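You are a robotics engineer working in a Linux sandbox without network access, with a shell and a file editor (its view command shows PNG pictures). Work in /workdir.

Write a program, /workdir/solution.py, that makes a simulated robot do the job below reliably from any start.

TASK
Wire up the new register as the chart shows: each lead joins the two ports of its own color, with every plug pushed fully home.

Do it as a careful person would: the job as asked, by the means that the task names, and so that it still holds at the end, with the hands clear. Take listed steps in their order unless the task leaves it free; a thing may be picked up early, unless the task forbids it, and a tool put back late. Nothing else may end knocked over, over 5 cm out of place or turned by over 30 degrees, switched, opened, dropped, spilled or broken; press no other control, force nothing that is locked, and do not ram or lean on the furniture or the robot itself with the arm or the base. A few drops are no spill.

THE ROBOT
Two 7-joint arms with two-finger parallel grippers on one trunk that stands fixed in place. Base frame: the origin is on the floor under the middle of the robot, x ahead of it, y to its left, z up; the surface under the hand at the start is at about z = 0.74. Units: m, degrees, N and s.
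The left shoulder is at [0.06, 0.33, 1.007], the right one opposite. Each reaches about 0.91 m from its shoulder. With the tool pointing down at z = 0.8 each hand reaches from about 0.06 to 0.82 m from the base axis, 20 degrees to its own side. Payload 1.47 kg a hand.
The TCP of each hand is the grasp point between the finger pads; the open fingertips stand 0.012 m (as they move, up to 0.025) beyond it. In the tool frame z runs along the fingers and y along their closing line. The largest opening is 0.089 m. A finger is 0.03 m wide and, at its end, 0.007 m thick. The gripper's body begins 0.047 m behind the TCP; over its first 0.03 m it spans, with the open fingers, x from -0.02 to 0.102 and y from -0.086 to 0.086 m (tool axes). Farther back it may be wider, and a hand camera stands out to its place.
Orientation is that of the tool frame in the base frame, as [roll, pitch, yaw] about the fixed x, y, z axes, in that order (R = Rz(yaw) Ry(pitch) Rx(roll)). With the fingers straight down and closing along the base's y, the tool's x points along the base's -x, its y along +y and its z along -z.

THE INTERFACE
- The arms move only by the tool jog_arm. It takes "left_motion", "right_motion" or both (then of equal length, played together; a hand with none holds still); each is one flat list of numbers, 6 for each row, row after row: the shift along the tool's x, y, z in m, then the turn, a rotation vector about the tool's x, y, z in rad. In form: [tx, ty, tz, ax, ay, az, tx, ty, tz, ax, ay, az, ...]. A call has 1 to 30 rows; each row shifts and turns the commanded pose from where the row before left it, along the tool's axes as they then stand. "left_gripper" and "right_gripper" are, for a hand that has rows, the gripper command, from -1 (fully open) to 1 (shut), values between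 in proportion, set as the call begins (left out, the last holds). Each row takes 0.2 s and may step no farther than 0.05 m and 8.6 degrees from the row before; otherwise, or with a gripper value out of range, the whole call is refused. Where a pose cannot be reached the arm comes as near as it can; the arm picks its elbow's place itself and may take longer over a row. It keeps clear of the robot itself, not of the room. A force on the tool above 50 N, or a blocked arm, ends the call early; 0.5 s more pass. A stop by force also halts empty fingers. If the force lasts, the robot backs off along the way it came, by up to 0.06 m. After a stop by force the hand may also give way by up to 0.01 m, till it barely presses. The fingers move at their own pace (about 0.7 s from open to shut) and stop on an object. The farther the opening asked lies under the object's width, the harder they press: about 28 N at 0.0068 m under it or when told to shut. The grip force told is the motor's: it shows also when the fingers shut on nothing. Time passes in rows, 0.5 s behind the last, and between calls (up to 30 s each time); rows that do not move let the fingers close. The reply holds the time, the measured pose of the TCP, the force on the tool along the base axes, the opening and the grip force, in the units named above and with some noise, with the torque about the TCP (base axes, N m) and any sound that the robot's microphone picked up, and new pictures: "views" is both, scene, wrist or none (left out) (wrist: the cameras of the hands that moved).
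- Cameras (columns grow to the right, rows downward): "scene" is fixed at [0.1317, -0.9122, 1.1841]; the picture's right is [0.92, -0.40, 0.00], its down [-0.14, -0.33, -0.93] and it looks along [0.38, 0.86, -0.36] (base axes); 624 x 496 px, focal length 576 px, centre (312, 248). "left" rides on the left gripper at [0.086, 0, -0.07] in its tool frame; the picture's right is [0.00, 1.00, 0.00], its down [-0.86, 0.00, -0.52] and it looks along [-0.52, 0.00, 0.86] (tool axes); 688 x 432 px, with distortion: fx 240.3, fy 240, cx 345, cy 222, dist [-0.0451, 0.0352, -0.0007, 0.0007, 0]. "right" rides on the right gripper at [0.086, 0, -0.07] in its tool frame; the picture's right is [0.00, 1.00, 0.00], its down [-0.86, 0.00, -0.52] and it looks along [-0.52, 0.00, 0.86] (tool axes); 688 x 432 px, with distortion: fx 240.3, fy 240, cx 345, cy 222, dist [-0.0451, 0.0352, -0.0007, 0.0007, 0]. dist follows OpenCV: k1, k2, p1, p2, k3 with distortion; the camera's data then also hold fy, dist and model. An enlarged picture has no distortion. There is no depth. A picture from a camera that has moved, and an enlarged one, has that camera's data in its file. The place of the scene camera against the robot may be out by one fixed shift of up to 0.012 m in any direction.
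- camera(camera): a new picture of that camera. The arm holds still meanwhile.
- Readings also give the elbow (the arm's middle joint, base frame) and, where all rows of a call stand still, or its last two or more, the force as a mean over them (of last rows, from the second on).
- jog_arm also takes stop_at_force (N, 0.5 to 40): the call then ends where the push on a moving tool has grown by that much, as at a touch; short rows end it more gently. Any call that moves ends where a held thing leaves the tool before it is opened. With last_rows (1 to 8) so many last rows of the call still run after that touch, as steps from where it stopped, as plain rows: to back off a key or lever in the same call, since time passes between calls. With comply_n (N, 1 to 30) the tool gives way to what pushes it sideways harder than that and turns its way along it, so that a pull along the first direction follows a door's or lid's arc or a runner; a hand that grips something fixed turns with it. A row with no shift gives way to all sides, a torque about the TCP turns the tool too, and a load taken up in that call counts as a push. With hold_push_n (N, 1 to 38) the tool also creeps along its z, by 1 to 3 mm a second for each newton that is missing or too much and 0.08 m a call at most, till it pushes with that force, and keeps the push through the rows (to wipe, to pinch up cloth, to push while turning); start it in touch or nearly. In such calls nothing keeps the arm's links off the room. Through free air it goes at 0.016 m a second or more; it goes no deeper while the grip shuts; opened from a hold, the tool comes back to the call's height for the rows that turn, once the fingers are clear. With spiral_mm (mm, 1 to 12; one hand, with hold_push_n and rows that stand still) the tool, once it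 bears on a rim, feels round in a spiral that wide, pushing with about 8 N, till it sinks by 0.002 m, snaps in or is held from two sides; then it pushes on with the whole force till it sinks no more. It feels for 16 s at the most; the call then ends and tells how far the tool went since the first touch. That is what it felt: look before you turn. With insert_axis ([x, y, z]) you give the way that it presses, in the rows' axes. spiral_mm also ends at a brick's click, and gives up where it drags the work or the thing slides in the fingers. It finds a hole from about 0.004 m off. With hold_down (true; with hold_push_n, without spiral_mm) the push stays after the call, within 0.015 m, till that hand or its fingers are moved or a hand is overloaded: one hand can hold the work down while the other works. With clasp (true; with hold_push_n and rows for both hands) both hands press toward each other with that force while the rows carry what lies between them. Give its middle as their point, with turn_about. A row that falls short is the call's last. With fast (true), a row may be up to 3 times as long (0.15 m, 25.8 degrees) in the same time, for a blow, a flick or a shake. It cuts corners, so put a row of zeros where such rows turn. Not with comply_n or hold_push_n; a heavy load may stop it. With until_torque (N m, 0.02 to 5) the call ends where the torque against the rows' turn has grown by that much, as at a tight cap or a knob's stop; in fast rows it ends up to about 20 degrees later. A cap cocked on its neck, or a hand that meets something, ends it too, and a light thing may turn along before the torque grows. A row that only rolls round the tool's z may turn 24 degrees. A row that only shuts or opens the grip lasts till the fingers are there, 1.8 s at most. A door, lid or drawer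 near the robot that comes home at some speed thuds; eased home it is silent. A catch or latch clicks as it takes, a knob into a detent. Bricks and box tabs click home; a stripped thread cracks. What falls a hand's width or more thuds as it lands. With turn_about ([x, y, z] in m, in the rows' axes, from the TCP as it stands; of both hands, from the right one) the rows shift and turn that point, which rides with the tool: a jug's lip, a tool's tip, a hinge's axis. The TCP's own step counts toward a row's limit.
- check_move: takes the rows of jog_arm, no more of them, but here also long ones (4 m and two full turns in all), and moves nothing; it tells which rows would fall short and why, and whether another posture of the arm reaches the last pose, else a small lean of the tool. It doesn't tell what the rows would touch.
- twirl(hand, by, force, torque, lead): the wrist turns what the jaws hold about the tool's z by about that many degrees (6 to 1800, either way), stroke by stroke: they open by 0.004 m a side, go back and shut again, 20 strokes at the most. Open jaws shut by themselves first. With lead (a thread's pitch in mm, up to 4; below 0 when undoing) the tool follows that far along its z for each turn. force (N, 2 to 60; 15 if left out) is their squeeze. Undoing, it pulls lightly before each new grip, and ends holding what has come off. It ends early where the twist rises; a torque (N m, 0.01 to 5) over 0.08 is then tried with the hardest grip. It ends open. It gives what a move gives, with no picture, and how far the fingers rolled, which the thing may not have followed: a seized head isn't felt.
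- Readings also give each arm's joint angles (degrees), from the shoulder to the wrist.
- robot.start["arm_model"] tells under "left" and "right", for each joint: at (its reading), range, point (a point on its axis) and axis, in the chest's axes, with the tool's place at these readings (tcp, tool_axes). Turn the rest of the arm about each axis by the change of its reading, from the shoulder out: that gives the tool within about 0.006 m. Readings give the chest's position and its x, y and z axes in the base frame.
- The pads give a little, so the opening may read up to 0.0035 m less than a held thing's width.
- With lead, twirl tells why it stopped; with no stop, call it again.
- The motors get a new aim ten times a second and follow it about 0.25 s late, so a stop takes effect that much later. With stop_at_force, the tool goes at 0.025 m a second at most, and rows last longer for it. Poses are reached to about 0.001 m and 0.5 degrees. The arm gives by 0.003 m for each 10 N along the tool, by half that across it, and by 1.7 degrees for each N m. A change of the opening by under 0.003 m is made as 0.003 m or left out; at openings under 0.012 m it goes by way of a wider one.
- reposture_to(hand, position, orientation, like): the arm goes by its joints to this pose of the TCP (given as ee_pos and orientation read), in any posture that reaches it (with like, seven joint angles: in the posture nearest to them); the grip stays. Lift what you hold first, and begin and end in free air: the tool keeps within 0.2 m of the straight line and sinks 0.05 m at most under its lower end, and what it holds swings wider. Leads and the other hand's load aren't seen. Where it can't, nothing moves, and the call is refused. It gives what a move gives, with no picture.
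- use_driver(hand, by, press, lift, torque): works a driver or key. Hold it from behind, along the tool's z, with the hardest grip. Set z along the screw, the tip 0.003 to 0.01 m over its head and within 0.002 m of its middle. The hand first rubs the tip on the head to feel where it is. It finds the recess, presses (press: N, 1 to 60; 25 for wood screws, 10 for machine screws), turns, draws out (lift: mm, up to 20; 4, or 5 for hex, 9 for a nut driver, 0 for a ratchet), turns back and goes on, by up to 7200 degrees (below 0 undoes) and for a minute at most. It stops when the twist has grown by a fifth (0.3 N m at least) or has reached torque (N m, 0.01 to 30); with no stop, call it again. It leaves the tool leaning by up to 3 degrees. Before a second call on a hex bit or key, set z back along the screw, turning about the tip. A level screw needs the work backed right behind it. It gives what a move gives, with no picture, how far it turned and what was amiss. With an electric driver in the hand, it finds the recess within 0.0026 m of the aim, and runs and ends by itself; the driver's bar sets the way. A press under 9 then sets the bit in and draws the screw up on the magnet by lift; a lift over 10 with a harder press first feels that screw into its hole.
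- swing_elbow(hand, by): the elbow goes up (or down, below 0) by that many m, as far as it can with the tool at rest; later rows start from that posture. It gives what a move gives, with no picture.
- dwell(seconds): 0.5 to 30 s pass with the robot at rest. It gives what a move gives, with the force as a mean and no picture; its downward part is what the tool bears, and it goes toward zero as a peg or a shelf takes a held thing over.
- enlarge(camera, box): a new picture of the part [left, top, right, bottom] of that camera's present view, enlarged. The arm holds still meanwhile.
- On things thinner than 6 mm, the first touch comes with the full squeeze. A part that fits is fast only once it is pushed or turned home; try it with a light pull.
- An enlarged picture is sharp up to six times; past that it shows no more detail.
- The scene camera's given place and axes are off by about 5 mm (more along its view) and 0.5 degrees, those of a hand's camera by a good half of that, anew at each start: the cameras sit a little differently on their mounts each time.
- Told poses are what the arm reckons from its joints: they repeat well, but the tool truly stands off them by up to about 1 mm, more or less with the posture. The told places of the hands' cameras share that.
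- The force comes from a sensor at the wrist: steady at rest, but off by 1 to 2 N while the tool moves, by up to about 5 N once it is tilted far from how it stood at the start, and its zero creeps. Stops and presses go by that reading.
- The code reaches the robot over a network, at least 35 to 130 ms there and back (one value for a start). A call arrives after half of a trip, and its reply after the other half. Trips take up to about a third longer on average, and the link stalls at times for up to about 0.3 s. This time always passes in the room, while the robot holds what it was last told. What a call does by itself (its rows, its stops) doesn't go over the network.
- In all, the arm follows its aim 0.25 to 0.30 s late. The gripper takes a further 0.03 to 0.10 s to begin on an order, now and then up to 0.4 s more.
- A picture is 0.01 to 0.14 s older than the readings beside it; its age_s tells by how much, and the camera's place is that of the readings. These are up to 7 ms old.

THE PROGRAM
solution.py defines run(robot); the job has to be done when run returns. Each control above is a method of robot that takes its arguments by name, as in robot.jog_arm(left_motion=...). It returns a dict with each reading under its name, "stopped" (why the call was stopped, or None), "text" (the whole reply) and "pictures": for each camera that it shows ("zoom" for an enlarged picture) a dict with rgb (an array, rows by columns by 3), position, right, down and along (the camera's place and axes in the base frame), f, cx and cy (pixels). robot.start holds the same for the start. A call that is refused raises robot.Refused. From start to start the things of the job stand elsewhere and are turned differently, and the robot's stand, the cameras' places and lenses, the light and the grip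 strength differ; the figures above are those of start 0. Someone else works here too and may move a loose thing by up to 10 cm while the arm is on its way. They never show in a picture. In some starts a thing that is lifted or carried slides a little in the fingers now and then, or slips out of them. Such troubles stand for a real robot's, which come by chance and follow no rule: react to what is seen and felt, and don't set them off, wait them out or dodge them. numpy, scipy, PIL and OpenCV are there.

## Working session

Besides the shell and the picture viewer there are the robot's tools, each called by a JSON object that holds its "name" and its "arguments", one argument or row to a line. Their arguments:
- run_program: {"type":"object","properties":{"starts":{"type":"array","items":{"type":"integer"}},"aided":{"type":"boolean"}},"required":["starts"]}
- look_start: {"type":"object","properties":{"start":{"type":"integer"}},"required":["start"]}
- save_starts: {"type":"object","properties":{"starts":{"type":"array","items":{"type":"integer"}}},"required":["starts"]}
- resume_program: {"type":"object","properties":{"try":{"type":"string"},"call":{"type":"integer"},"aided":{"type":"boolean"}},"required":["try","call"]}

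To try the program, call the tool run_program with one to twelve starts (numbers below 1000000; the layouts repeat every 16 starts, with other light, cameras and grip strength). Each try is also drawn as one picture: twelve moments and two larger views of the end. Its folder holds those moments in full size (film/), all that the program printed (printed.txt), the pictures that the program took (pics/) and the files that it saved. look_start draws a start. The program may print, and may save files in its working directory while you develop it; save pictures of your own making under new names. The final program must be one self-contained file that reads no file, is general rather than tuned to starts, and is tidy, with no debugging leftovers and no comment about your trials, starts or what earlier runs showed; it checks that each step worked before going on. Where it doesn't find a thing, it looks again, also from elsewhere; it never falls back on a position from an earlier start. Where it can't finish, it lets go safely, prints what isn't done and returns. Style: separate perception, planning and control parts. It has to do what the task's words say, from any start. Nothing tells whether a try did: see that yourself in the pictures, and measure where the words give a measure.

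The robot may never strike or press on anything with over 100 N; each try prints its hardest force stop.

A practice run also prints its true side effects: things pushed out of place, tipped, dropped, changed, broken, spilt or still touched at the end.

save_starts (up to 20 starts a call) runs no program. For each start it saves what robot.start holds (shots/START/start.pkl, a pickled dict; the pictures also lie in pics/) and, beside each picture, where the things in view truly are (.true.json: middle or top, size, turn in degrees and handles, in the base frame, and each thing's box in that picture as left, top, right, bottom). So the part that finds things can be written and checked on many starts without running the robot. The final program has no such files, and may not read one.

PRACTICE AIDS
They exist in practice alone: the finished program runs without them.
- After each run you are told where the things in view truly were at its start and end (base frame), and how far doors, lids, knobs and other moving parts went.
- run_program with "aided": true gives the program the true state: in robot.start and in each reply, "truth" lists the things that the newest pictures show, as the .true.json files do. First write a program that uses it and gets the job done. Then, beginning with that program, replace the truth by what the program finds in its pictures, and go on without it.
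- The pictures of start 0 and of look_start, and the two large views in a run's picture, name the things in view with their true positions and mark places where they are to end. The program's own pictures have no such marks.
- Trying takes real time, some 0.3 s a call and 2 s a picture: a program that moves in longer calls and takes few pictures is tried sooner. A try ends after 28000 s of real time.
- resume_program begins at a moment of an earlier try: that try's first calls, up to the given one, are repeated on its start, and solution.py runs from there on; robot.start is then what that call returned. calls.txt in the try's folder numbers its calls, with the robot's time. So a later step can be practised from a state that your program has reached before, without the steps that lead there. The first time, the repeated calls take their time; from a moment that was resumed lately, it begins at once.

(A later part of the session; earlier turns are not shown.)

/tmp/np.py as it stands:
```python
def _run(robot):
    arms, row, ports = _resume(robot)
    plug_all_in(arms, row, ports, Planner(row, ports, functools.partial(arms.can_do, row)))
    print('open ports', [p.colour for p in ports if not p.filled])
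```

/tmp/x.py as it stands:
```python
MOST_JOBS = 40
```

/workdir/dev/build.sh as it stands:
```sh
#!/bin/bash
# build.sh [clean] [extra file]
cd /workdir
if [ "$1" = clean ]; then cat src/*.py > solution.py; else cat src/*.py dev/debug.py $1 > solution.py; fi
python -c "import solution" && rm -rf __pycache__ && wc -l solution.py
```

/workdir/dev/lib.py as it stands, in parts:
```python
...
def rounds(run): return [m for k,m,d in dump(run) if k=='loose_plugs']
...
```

```bash
cd /workdir && cat src/50_control.py
```

```text
# ----------------------------------------------------------------------------
# Control: the arms
# ----------------------------------------------------------------------------

def rows_along(path):
    return [np.r_[start.local(end.p), start.turn_to(end)] for start, end in zip(path, path[1:])]


def motions(rows):
    """The arguments for these rows of each hand, filled up to one length."""
    count = max(map(len, rows.values()))
    return {f"{side}_motion": np.vstack([*own, np.zeros((count - len(own), 6))]).ravel().tolist()
            for side, own in rows.items()}


class Arms:
    """Both arms, with the latest readings."""

    def __init__(self, robot):
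        self.robot, self.readings = robot, robot.start
        self.arm = {side: Arm(self, side) for side in SIDES}

    def jog(self, rows, opening=None, **options):
        """Plays rows, given by side. Returns whether they all ran."""
        grippers = {f"{side}_gripper": max(1 - 2 * gap / FULL_OPENING, -1) for side, gap in (opening or {}).items()}
        for first in range(0, max(map(len, rows.values())), 30):
            part = {side: own[first:first + 30] for side, own in rows.items()}
            self.readings = self.robot.jog_arm(**motions(part), **grippers, **options)
            if self.readings["stopped"]:
                return False
        return True

    def follow(self, paths, opening=None, pace=1.0, **options):
        rows = {side: rows_along(subdivide([self.arm[side].pose, *path], 0.046 * pace, 8.2 * pace))
                for side, path in paths.items()}
        return self.jog(rows, opening, **options)

    def can_do(self, row, job):
        paths = job.paths(row, {side: arm.pose for side, arm in self.arm.items()})
        rows = {side: rows_along([self.arm[side].pose, *path]) for side, path in paths.items()}
        try:
            return "fall short" not in self.robot.check_move(**motions(rows))["text"]
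        except self.robot.Refused:
            return False


class Arm:
    """One arm, with its gripper and its camera."""

    def __init__(self, arms, side):
        self.arms, self.side = arms, side
        self.lens, self.lens_pose = View(arms.readings["pictures"][side]), self.pose
        self.mount, self.gains = np.zeros(4), np.ones(3)
        self.wrist_sense = np.sign(arms.readings["arm_model"][side]["axis"][-1][2])
        self.easy_posture = None

    def read(self, name):
        return np.array(self.arms.readings[f"{self.side}_{name}"], float)

    @property
    def pose(self):
        return Pose(self.read("ee_pos"), turn("xyz", self.read("orientation")))

    @property
    def force(self):
        return self.read("wrist_force")

    @property
    def width(self):
        return float(self.read("gripper_width"))

    @property
    def heard_snap(self):
        return "snap" in self.arms.readings.get("heard", "")

    @property
    def unwinding(self):
        """The turn about the vertical that brings the wrist to the middle of its range."""
        return -self.wrist_sense * self.read("joint angles")[-1]

    def has_lost(self, width):
        """Whether the fingers have shut farther since they held something of this width."""
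        return self.width < width - 0.002

    def follow(self, path, opening=None, **options):
        return self.arms.follow({self.side: path}, None if opening is None else {self.side: opening}, **options)

    def feel_along(self, path, force):
        """Follows a path till a force of this size stops the hand and stays. Returns whether it got to the end."""
        rest, width = self.force, self.width
        poses = subdivide([self.pose, *path], 0.045, 8)[1:]
        for _ in range(4):
            if self.follow(poses, stop_at_force=force):
                return True
            gaps = [np.dot(self.pose.gap_to(pose), (1, 0.002)) for pose in poses]
            if np.linalg.norm(self.force - rest) > 0.5 * force or self.has_lost(width) or gaps[-1] < 0.0025:
                break
            poses = poses[min(np.argmin(gaps) + 1, len(poses) - 1):]
        return False

    def nudge(self, shift, rotation=np.zeros(3), **options):
        """Moves the arm's aim by one small step, given in the base's axes."""
        R = self.pose.R
        return self.arms.jog({self.side: [np.r_[shift @ R, rotation @ R]]}, **options)

    def reposture(self, pose):
        """Goes to a pose, if possible in the arm's usual posture."""
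        orientation = Rotation.from_matrix(pose.R).as_euler("xyz", degrees=True).tolist()
        try:
            self.arms.readings = self.arms.robot.reposture_to(
                hand=self.side, position=pose.p.tolist(), orientation=orientation, like=self.easy_posture.tolist())
        except self.arms.robot.Refused:
            self.follow([pose])

    def set_opening(self, opening):
        self.arms.jog({self.side: [np.zeros(6)] * 2}, {self.side: opening})

    def view(self, picture):
        return View(picture, self.mount, self.gains)

    def picture(self):
        return self.arms.robot.camera(camera=self.side)["pictures"][self.side]

    def enlarged(self, points):
        """An enlarged picture that takes in these points."""
        pixels = self.lens.project(self.lens_pose.apply(self.pose.local(points.reshape(-1, 3))))
        pixels = np.clip(pixels, 0, self.lens.rgb.shape[1::-1])
        box = np.r_[np.floor(pixels.min(0)), np.ceil(pixels.max(0))].astype(int).tolist()
        return self.arms.robot.enlarge(camera=self.side, box=box)["pictures"]["zoom"]


# ----------------------------------------------------------------------------
# Control: looking
# ----------------------------------------------------------------------------

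GOOD_FIT = 0.85
WIDE_OPEN = {side: FULL_OPENING for side in SIDES}
OVERVIEWS = ((0.0, 0.0), (-0.05, -0.10), (0.02, 0.12), (-0.09, 0.04))  # shifts of the cameras: ahead and outward


def calibrate(arms):
    """Finds each camera's colour cast and true mount from its open fingers, seen against the table."""
    round_the_fingertips = [(0.045, 0.07, 0.03), (0.045, -0.07, 0.03), (-0.025, 0.06, 0.0), (-0.025, -0.06, 0.0)]
    best_fit = dict.fromkeys(SIDES, 0.0)
    for x, y in ((0.30, 0.22), (0.24, 0.12), (0.26, 0.32), (0.22, 0.40)):
        arms.follow({side: [camera_pose((x, y * OUTWARD[side], TABLE_Z + 0.34), 0, -12)] for side in SIDES}, WIDE_OPEN)
        for side, arm in arms.arm.items():
            if best_fit[side] < GOOD_FIT:
                picture = arm.enlarged(arm.pose.apply(round_the_fingertips))
                mount, fit = camera_mount(picture, arm.pose, arm.width)
                if fit > best_fit[side]:
                    best_fit[side], arm.mount, arm.gains = fit, mount, colour_gains(picture)
        if min(best_fit.values()) >= GOOD_FIT:
            return


def survey(arms):
    """Looks at the devices' fronts from more and more places till all ports are found. Returns them and their row."""
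    views, found = [], None
    for x, left, right in ((0.30, 0.22, -0.32), (0.36, 0.05, -0.48), (0.36, 0.36, -0.14), (0.26, 0.14, -0.24)):
        places = {"left": (x, left, TABLE_Z + 0.31), "right": (x, right, TABLE_Z + 0.31)}
        arms.follow({side: [camera_pose(place, 0, 20)] for side, place in places.items()})
        views += [arm.view(arm.picture()) for arm in arms.arm.values()]
        found = find_ports(views)
        if found and len(found[0]) == 2 * len(SHAPES):
            break
    return found


def go_to_overview(arms, row, shift=OVERVIEWS[0]):
    """Brings both hands to their overviews, in their usual postures."""
    def path(arm):
        drawn_back = in_lane(row, arm.pose.at_height(max(arm.pose.p[2], TABLE_Z + 0.13)), 0.14)
        return [drawn_back, *swing(drawn_back, goals[arm.side], arm.unwinding)]

    goals = {side: overview_pose(row, side, shift) for side in SIDES}
    if not arms.follow({side: path(arm) for side, arm in arms.arm.items()}, WIDE_OPEN):
        for arm in arms.arm.values():
            get_clear(arm, row)
        arms.follow({side: path(arm) for side, arm in arms.arm.items()}, WIDE_OPEN)
    for side, arm in arms.arm.items():
        joints = arm.read("joint angles")
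        distance, degrees = arm.pose.gap_to(goals[side])
        if arm.easy_posture is None:
            arm.easy_posture = joints
        if distance > 0.02 or degrees > 8 or np.abs(joints - arm.easy_posture).max() > 30:
            arm.reposture(goals[side])


def look_over_table(arms, row, ports, shift):
    go_to_overview(arms, row, shift)
    return map_table([arm.view(arm.picture()) for arm in arms.arm.values()], row, ports)


def take_stock(arms, row, ports, overview):
    """Maps the table. A port whose plug shows neither in this overview nor in the next counts as empty again."""
    tables = look_over_table(arms, row, ports, OVERVIEWS[overview])
    doubtful = [port for port in ports if port.filled and not holds_plug(tables, port)]
    if not doubtful:
        return tables
    tables = look_over_table(arms, row, ports, OVERVIEWS[(overview + 1) % len(OVERVIEWS)])
    for port in doubtful:
        port.filled = holds_plug(tables, port)
    return look_over_table(arms, row, ports, OVERVIEWS[overview])


def look_at_grip(arm, row, ports, job):
    """The job, with its plug and its grip as the hand that hovers over them sees them."""
    plug, grip = job.plug, job.grip
    table = TableMap(arm.view(arm.enlarged(grip.spot.apply(grid((-0.075, 0.10), (-0.05, 0.05))))), row, ports)
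    if grip.is_on_cable:
        shift = piece_shift(table, plug.colour, grip.piece)
        if shift is not None:
            return replace(job, plug=replace(plug, table=table), start=job.start.moved(shift),
                           grip=replace(grip, spot=grip.spot.moved(shift), piece=grip.piece + shift))
    else:
        for seen in sorted(find_plugs([table], plug.colour, 2), key=lambda seen: seen.pose.gap_to(plug.pose)):
            if np.all(np.less(seen.pose.gap_to(plug.pose), (0.02, 25))):
                start = seen.pose.at_height(TABLE_Z + plug.section[1] / 2)
                return replace(job, plug=replace(seen, on_side=plug.on_side), start=start,
                               grip=replace(grip, spot=start @ job.start.inverse() @ grip.spot))
    raise Setback("it is no longer where it lay")


def home_in(arm, row, ports, job):
    """Looks and shifts till the hand is right over the grip, and checks that the fingers have room."""
    for _ in range(3):
        aim, job = job.grip.spot, look_at_grip(arm, row, ports, job)
        grip, in_the_way = best_entry(row.ahead(0.003), job.plug, job.grip)
        if abs(aim.local(grip.spot.p)[1]) > 0.007 and has_room(row, grip):
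            arm.follow([grip.tool.moved(HOVER * Z)])
            continue
        if in_the_way > min(2 + 1.5 * grip.cost, BLOCKED - 1):
            break
        if not (grip.is_on_cable or grip.is_square) and is_hemmed_in(job.plug, grip):
            grip.rise = max(grip.rise, CABLE + 0.0005)
            grip.spare = 0.005 if isinstance(job, Insertion) else grip.spare
        return replace(job, grip=grip)
    raise Setback("there is no room for the fingers")


def look_at_held_plug(arm, plug, held, *places):
    """A view of the plug in the fingers and of these places, and the plug's pose in the tool's frame or None."""
    expected = arm.pose @ held
    round_the_plug = expected.ahead(-0.003).apply(body_corners((0.02, 0.014), -0.009))
    view = arm.view(arm.enlarged(np.vstack([round_the_plug, *places])))
    seen = measure_held_plug(view, plug.colour, expected, plug.pitch)
    return view, seen and arm.pose.inverse() @ seen


def look_at_port(arm, port, plug, held):
    """Measures the port, if need be from beside where it was expected. Returns the held plug as seen, or None."""
    for across in (0, 0.01, -0.01):
        guess = replace(port, pose=port.pose.moved(across * port.pose.R[:, 1]))
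        if across:
            arm.feel_along([guess.seat.ahead(-STAND_OFF) @ held.inverse()], TOUCH)
        view, seen = look_at_held_plug(arm, plug, held, guess.pose.p + 0.02 * Z)
        pose = measure_port(view, guess, SHAPES[port.colour].width)
        if pose:
            port.pose = pose
            break
    return seen


# ----------------------------------------------------------------------------
# Control: picking up, laying down and plugging in
# ----------------------------------------------------------------------------

TOUCH = 4.0             # ends a descent
SNAG = 6.0              # ends a carry
TUG = 12.0              # ends a tow
RIM_PUSH = 15.0         # a plug that has not begun to slide in by then stands on the rim
HARDEST_PUSH = 40.0
EXTRA_PUSH = 4.0        # over that which made a plug snap in
HARDEST_PRESS = 32.0    # on a plug that has snapped in
WIDTH_TOLERANCE = 0.0006
LARGEST_ROLL = 22       # of the hand at a grip; beyond it the upper finger misses the plug
YIELDING = 0.00012      # sideways in each step of a push, in m per N
AIMS = 0.001 * np.array([(0, 1.2), (0, 3), (0, -1.5), (1.3, 1.2), (-1.3, 1.2), (0, -4)])  # across and up
GIVE = np.array([0.0004, 0.00025, 0.00025])  # of the arm, in m per N: along a push and across it


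def hover(arms, row, job):
    """Brings the hand over the grip, while the other hand makes way."""
    arm, idle = arms.arm[job.side], other_side(job.side)
    path = job.approach_path(row, arm.pose)
    arms.follow({job.side: path, idle: [parking_pose(idle)]}, {job.side: job.grip.opening})
    if arm.pose.gap_to(path[-1])[0] > 0.01:
        raise Setback("the hand did not get over it")


def reach_down(arm, grip):
    """Brings the open fingers down to either side of what they are to grip."""
    over_cables = replace(grip, rise=max(grip.rise, CABLE + 0.0005)).tool
    landing = over_cables.moved(grip.slide)
    arm.follow([landing.at_height(arm.pose.p[2]), landing.moved(0.035 * Z)], grip.opening)
    if grip.entry and not (arm.feel_along([landing], TOUCH) and arm.feel_along([over_cables], SNAG)):
        raise Setback("the fingers were held back")
    if not arm.feel_along([grip.tool], TOUCH) and not grip.is_on_cable:
        arm.nudge(0.0005 * Z)
    rise = arm.pose.p[2] - replace(grip, rise=0).tool.p[2]
    if rise > 0.002 + (0 if grip.is_on_cable else max(grip.rise, CABLE)):
        raise Setback("a finger came down on something")


def regrip(arm, tool):
    """Opens the fingers a little and shuts them again at this pose, or as near to it as the table lets them."""
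    opening = arm.width + 0.005
    arm.set_opening(opening)
    arm.feel_along([tool.at_height(max(tool.p[2], resting_on_table(tool, opening, 0).p[2]))], SNAG)
    arm.set_opening(0)


def suit_roll(arm, job):
    """Rolls the hand to suit a plug that is felt from corner to corner. A small roll tells which way."""
    (width, height), felt = job.plug.section, arm.width
    about_plug = job.gripped.inverse() @ arm.pose
    roll = np.degrees(np.arctan2(height, width) - np.arccos(min(felt / np.hypot(width, height), 1)))
    regrip(arm, job.gripped.rolled(5) @ about_plug)
    if arm.width > width + WIDTH_TOLERANCE:
        regrip(arm, job.gripped.rolled(np.copysign(min(roll, LARGEST_ROLL), felt - arm.width)) @ about_plug)


def check_grip(arm, job):
    """Checks by the fingers' width what they hold."""
    shape = SHAPES[job.plug.colour]
    if job.ends_in_port and not shape.is_round and abs(arm.width - job.plug.section[1]) < 0.001:
        raise LiesOtherwise("the plug lies flat" if job.plug.on_side else "the plug lies on its side")
    if job.grip.is_on_cable:
        is_held = 0.001 < arm.width < CABLE + 0.002
    elif job.ends_in_port:
        is_held = abs(arm.width - job.grip.width) < (0.001 if job.plug.on_side else WIDTH_TOLERANCE)
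    else:
        is_held = arm.width > shape.height - 0.002
    if not is_held:
        raise Setback("the fingers did not get a clean hold")


def free_nose(arm, job, held):
    """Looks at the gripped plug, and grips it farther back if it stands out too little to go home."""
    for _ in range(2):
        _, seen = look_at_held_plug(arm, job.plug, held)
        if not seen or protrusion(seen) > 0.002:
            break
        regrip(arm, arm.pose.moved((protrusion(seen) - protrusion(held)) * job.gripped.R[:, 0]))
        check_grip(arm, job)
    if job.plug.colour == "white":  # its rear edge shows only against its own shadow, so not once it is lifted
        job.plug.pitch = (held.inverse() @ seen).pitch if seen else 0.0


def take_hold(arm, job):
    """Grips a plug or its cable. Returns the plug's pose in the tool's frame."""
    reach_down(arm, job.grip)
    arm.set_opening(0)
    if job.ends_in_port and not SHAPES[job.plug.colour].is_round and arm.width > job.grip.width + WIDTH_TOLERANCE:
        suit_roll(arm, job)
    check_grip(arm, job)
    if not job.ends_in_port:
        return job.held
    held = Pose((arm.pose.inverse() @ job.gripped).p * (1, 0, 1), job.held.R)
    if isinstance(job, Insertion):
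        free_nose(arm, job, held)
    return held


def check_hold(arm, width):
    if arm.has_lost(width):
        raise Setback("it slipped out of the fingers")


def carry(arm, row, job, held):
    width, start, end = arm.width, arm.pose, job.end_pose(held)
    if arm.feel_along(job.lifting_path(start), SNAG):
        arm.feel_along(job.carrying_path(row, arm.pose, end), TUG if isinstance(job, Tow) else SNAG)
    check_hold(arm, width)
    if arm.pose.gap_to(end)[0] > 0.01:
        raise Setback("it was held back on the way")


def lay_down(arm, shift):
    """Moves what the hand holds aside by this shift and lowers it to the table."""
    arm.feel_along([arm.pose.at_height(max(arm.pose.p[2], TABLE_Z + FINGER_END + HOVER)).moved(shift)], SNAG)
    arm.feel_along([resting_on_table(arm.pose, arm.width + SPARE_OPENING, 0.005)], TOUCH)


def let_go(arm):
    """Opens the fingers, a little for a plug and more for a cable, and draws them straight off."""
    arm.set_opening(max(arm.width + SPARE_OPENING, 0.028 * (arm.width < 2 * CABLE)))
    arm.feel_along([backed_off(arm.pose, 0.035)], 2 * SNAG)


def get_clear(arm, row):
    """Rises till no cable can hang on a finger unfelt. One that does is given slack and stripped off on the table."""
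    for _ in range(4):
        low, rest = in_lane(row, arm.pose), arm.force
        if arm.feel_along([low, low.at_height(TABLE_Z + 0.28)], TOUCH):
            return
        pull = unit((arm.force - rest) * (1, 1, 0) + 1e-6 * row.R[:, 0])
        low = resting_on_table(in_lane(row, low.moved(0.04 * pull)), arm.width, 0.002)
        arm.feel_along([low], 2 * SNAG)
        arm.set_opening(0.05 if arm.width < 0.04 else 0.015)


def withdraw(arm):
    """Lets go of a plug that the other hand holds too, and makes way."""
    let_go(arm)
    clear = backed_off(arm.pose, 0.1)
    arm.follow([clear, *swing(clear, parking_pose(arm.side), arm.unwinding)])


def hand_over(giver, taker, job, held):
    """The giver lets go only if the taker's fingers have shut on the plug."""
    *approach, tool = job.taking_path(taker.pose, giver.pose @ held)
    if taker.follow(approach, job.onward.grip.opening):
        taker.feel_along([tool], TOUCH)
    if taker.pose.gap_to(tool)[0] < 0.003:
        taker.set_opening(0)
    if abs(taker.width - job.onward.grip.width) > 0.003:
        withdraw(taker)
        raise Setback("the other hand did not get hold of it")
    withdraw(giver)


def tip_in_port(arm, port, held):
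    """Where the held plug's tip is, in the port's frame, and the turn that would line the plug up."""
    plug = arm.pose @ held
    tip = port.pose.local(plug.ahead(HALF_BODY + SHAPES[port.colour].tip).p)
    return tip, plug.R @ plug.turn_to(port.pose)


def line_up(arm, port, held):
    """Brings the tip to just before the hole in ever shorter steps, each of which takes out the last one's miss."""
    for gap in (0.007, 0.003):
        arm.follow([port.seat.ahead(-SHAPES[port.colour].tip - gap) @ held.inverse()], stop_at_force=TOUCH)


def push_home(arm, port, held):
    """Pushes step by step, giving way sideways. Returns the push that made the plug snap in, or None."""
    rest, width, touched, hardest = arm.force, arm.width, None, TOUCH
    for _ in range(45):
        tip, rotation = tip_in_port(arm, port, held)
        force = (arm.force - rest) @ port.pose.R
        hardest = max(hardest, -force[0])
        if touched is None and -force[0] > 2.5:
            touched = tip[0]
        if -force[0] > HARDEST_PUSH or -force[0] > RIM_PUSH and tip[0] < touched + 0.001:
            break
        if tip[0] - (touched or 0) > SHAPES[port.colour].tip + 0.005 or arm.has_lost(width):
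            break
        step = -0.7 * tip if touched is None else YIELDING * force
        step[0] = 0.0015 if touched is None else 0.002
        arm.nudge(port.pose.R @ step, 0.5 * rotation)
        if arm.heard_snap:
            press_to_bottom(arm, replace(port, resistance=hardest), rest)
            return hardest
    unload(arm, rest)
    return None


def press_to_bottom(arm, port, rest):
    """Pushes harder than it takes to slide a plug, or as hard as the grip holds. Returns whether it got so far."""
    push = min(port.resistance + EXTRA_PUSH, HARDEST_PRESS)
    for _ in range(15):
        force = (arm.force - rest) @ port.pose.R
        is_pressed = -force[0] > push or protrusion(arm.pose.inverse() @ port.seat) < 0.001
        if is_pressed:
            break
        arm.nudge(port.pose.R @ np.r_[np.clip(GIVE[0] * (push + force[0]), 0.002, 0.005), YIELDING * force[1:]])
    unload(arm, rest)
    return is_pressed


def unload(arm, rest):
    """Takes the arm's aim back, first along the push, till the hand hardly presses."""
    for give in (GIVE * X, GIVE, GIVE, GIVE):
        force = arm.force - rest
        if np.linalg.norm(force) < 4:
            return
        arm.nudge(give * force)


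def plug_in(arm, port, plug, as_gripped):
    """Tries one aim after the other, as long as the plug lies straight in the fingers and stands out of them."""
    width = arm.width
    for across, up in AIMS:
        seen = look_at_port(arm, port, plug, as_gripped)
        held, aim = seen or as_gripped, replace(port, pose=port.pose @ Pose(np.array([0, across, up])))
        if protrusion(held) < -0.002:
            break
        line_up(arm, aim, held)
        check_hold(arm, width)
        resistance = push_home(arm, aim, held)
        if resistance:
            port.filled, port.resistance = True, resistance
            return
        has_turned = tip_in_port(arm, aim, held)[0][0] > SHAPES[port.colour].tip + 0.001
        arm.follow([port.seat.ahead(-STAND_OFF) @ held.inverse()])
        port.filled = arm.has_lost(width)  # the plug may have stayed in the port; the next overview tells
        check_hold(arm, width)
        if has_turned or not seen:
            break
    raise Setback("the plug did not go in")


def do_job(arms, row, ports, tables, job):
    arm = arms.arm[job.side]
    hover(arms, row, job)
    job = home_in(arm, row, ports, job)
    try:
        held = take_hold(arm, job)
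    except (Setback, arms.robot.Refused):
        let_go(arm)
        raise
    try:
        carry(arm, row, job, held)
        if isinstance(job, Handover):
            hand_over(arm, arms.arm[job.onward.side], job, held)
            arm, job, held = arms.arm[job.onward.side], job.onward, job.onward.held
            carry(arm, row, job, held)
            check_grip(arm, job)
        if isinstance(job, Insertion):
            plug_in(arm, job.port, job.plug, held)
    except (Setback, arms.robot.Refused):
        if arm.width > 0.001:
            lay_down(arm, shift_to_free_place(row, tables, job.plug.colour, arm.pose @ held))
        let_go(arm)
        get_clear(arm, row)
        raise
    let_go(arm)
    if job.grip.is_on_cable:
        get_clear(arm, row)


def press_again(arms, row, job):
    """Takes a plug that is in its port and presses it to the bottom."""
    arm = arms.arm[job.side]
    hover(arms, row, job)
    rest = arm.force
    try:
        reach_down(arm, job.grip)
        arm.set_opening(0)
        if arm.has_lost(job.grip.width):
            raise Setback("the fingers did not get hold of the plug")
        job.port.is_pressed = press_to_bottom(arm, job.port, rest)
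    finally:
        let_go(arm)


# ----------------------------------------------------------------------------
# The whole job
# ----------------------------------------------------------------------------

MOST_JOBS = 70


def plug_all_in(arms, row, ports, planner):
    """Works till the pictures show a plug in every port or no more can be done. Returns whether it tried any job."""
    tried_before, fruitless = planner.jobs_tried, 0
    while fruitless < len(OVERVIEWS):
        tables = take_stock(arms, row, ports, fruitless)
        if all(port.filled for port in ports) or planner.jobs_tried == MOST_JOBS:
            break
        job = planner.choose(loose_plugs(tables, ports), tables)
        fruitless = 0 if job else fruitless + 1
        if job:
            try:
                do_job(arms, row, ports, tables, job)
                planner.note(job, None)
            except (Setback, arms.robot.Refused) as setback:
                print(f"{job.plug.colour} lead: {setback}; looking again.")
                planner.note(job, setback)
    return planner.jobs_tried > tried_before


def press_along_row(arms, row, ports, side, choices):
    """One hand presses those plugs home for which it has one of so many easiest ways."""
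    turned = 0
    for port in ports:
        jobs = [replace(job, reaching_turn=job.reaching_turn - turned) for job in pressings(row, port)[:choices]]
        job = next((job for job in jobs if job.side == side and arms.can_do(row, job)), None)
        if job:
            turned += job.reaching_turn
            try:
                press_again(arms, row, job)
            except Setback as setback:
                print(f"{port.colour} lead: {setback}; it is still to be pressed home.")
    if turned:
        go_to_overview(arms, row)


def press_all_home(arms, row, ports):
    """Each plug is pressed by the hand that reaches it best or, failing that, in any way."""
    for port in ports:
        port.is_pressed = False
    for choices, side in itertools.product((1, 4), SIDES):
        waiting = [port for port in ports if port.filled and not port.is_pressed]
        press_along_row(arms, row, sorted(waiting, key=lambda port: -abs(port.pose.p[1])), side, choices)


def wire_up(arms, row, ports):
    planner = Planner(row, ports, functools.partial(arms.can_do, row))
    while plug_all_in(arms, row, ports, planner):
        press_all_home(arms, row, ports)


def report(ports):
    """Prints what is not done."""
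    faults = []
    for colour in SHAPES:
        own = of_colour(ports, colour)
        if not own:
            faults.append(f"the {colour} ports were not found")
        elif not all(port.filled for port in own):
            faults.append(f"the {colour} lead is not plugged in at both ends")
        elif not all(port.is_pressed for port in own):
            faults.append(f"the {colour} lead is plugged in, but could not be pressed home once more")
    print(f"Not done: {'; '.join(faults)}." if faults else "All leads are plugged in and pressed home.")


def run(robot):
    arms = Arms(robot)
    calibrate(arms)
    ports, row = survey(arms) or ([], None)
    ports = [port for port in ports if mate_of(port, ports)]
    if ports:
        wire_up(arms, row, ports)
    report(ports)
```

```bash
cd /workdir && python dev/rs.py 062; cd dev && python -c "
from lib import *
print(rounds('062_start209'))"
```

```text
209 Y W R G Bmc!down [5]Bmc BT B<20>!back B<20> OT<70> [10]O Gmc!back G Y W<-20>!back [15]W<-20>6!in R W6!in W6!in Wmc [20]Wmc Wmc Wmc W<30>!in Wmc [25]W!in W!in W6!in Wmc Wmc [30]Wmc W2!in Wmc Wmc Wmc [35]Wmc!down Wmc Wmc W<60>
212 Y<-20> W<-50> G R BT [5]B!side BmrE B OT<50>!back Omc [10]OT<60>!hold OT<60> O<20> Y R [15]W<60> G<-20>
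219 Y W R G BT [5]Bmc B<40> OT!hold OT<80> O!room [10]O!room Omc!down O!hold O<80> Gmc [15]Y G5!in G<-20> R Wmc [20]W<-20>
220 Y R W G<30>4 BT [5]B<50> OT<60> O W R [10]Y G<70>!hold G<20>
221 Y R<-20> G W<60> BT [5]Bmc B<30> OT!back Omc Omc [10]Omc Omc OT O W [15]R Y G!side GHar
225 Y W R G Bmc [5]BT B<30>!in Bmc B Omc [10]OT<-60> Omc O Gmc!back W [15]Gmc!room G Y R<-20>
228 Y<-20> W<-50> R<50> G BT [5]Bmc B Omc!room Omc!back Omc [10]OT O!side OHar W<-50> Y [15]R Gmc G!side GHar
235 Y W R G BT [5]Bmc B<40> OT<-20>2 Omc!back O [10]Gmc G W R Y
236 Y R W G<30> BT [5]B<70>!in B<-20> OT<60> O Y [10]G!back Gmc G!slip G!side Wmc [15]W<20> R Gmrc!room Gmrc!room GHar<-50>!gone [20]GHar<-50>!gone Gmr<-20>!gone Gmrc!room GmrE Gmc [25]GHar
237 Y R<-20> W G BT [5]BmE<60>!back B!back Bmc!down Bmc B!back [10]Bmc B!back G B3 OT<40> [15]O!room Omc!down Omc O<-20> YHlc!down [20]YHlc Y!side Wmc W<-20> R<-20> [25]Gmc G!hold Ymrc YHar G!hold [30]Gmc G!in G!side GHar<20>
[9, 45, 79, 116, 149, 162, 179, 210, 238, 276, 312, 349, 383, 416, 449, 468, 569, 600, 700, 804, 823, 843, 860, 877, 916, 935, 987, 1036, 1141, 1160, 1177, 1195, 1260, 1279, 1296, 1313, 1328, 1345, 1362]
```

```bash
cd /workdir && python dev/res.py 062_209:598:3 /tmp/np.py
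```

```text
2334 solution.py
```

{"name": "resume_program", "arguments": {
  "try": "062_start209",
  "call": 598,
  "aided": true
}}

```text
start 209: the program ran to its end; ended at 1157 s after 40 calls; force stops 0; side effects: none; picture: runs/063_start209/film.png
truly, at the start (base frame, m): white lead middle [0.457, 0.227, 0.743]; white plug middle [0.429, 0.061, 0.746], turned 177.0 degrees; white plug middle [0.471, 0.112, 0.746], turned 177.0 degrees; blue lead middle [0.455, -0.395, 0.743]; blue plug middle [0.541, -0.253, 0.745], turned -37.0 degrees; blue plug middle [0.542, -0.316, 0.745], turned -38.0 degrees; red lead middle [0.363, 0.145, 0.743]; red plug middle [0.334, -0.021, 0.745], turned 176.0 degrees; red plug middle [0.377, 0.03, 0.745], turned 176.0 degrees; green lead middle [0.538, -0.255, 0.745]; green plug middle [0.478, -0.102, 0.745], turned 21.0 degrees; green plug middle [0.534, -0.138, 0.745], turned 21.0 degrees; orange lead middle [0.52, 0.154, 0.743]; orange plug middle [0.509, -0.016, 0.747], turned -178.0 degrees; orange plug middle [0.546, 0.039, 0.747], turned -178.0 degrees; yellow lead middle [0.373, -0.365, 0.744]
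truly, at the end (base frame, m): white lead middle [0.473, 0.172, 0.752]; white plug middle [0.584, 0.01, 0.776], turned -90.0 degrees; white plug middle [0.584, 0.325, 0.776], turned -89.0 degrees; blue lead middle [0.46, 0.098, 0.758]; blue plug middle [0.583, 0.234, 0.776], turned -87.0 degrees; blue plug middle [0.583, -0.034, 0.776], turned -92.0 degrees; red lead middle [0.453, 0.039, 0.754]; red plug middle [0.583, -0.078, 0.776], turned -90.0 degrees; red plug middle [0.583, 0.118, 0.776], turned -90.0 degrees; green lead middle [0.475, -0.203, 0.758]; green plug middle [0.583, -0.305, 0.776], turned -91.0 degrees; green plug middle [0.583, -0.122, 0.775], turned -89.0 degrees; orange lead middle [0.46, -0.295, 0.757]; orange plug middle [0.585, -0.414, 0.776], turned -92.0 degrees; orange plug middle [0.585, -0.167, 0.776], turned -88.0 degrees; yellow lead middle [0.47, -0.348, 0.755]
open ports []
clock 1156.8 calls 40
```

```bash
cd /workdir && dev/build.sh /tmp/x.py
```

```text
2314 solution.py
```

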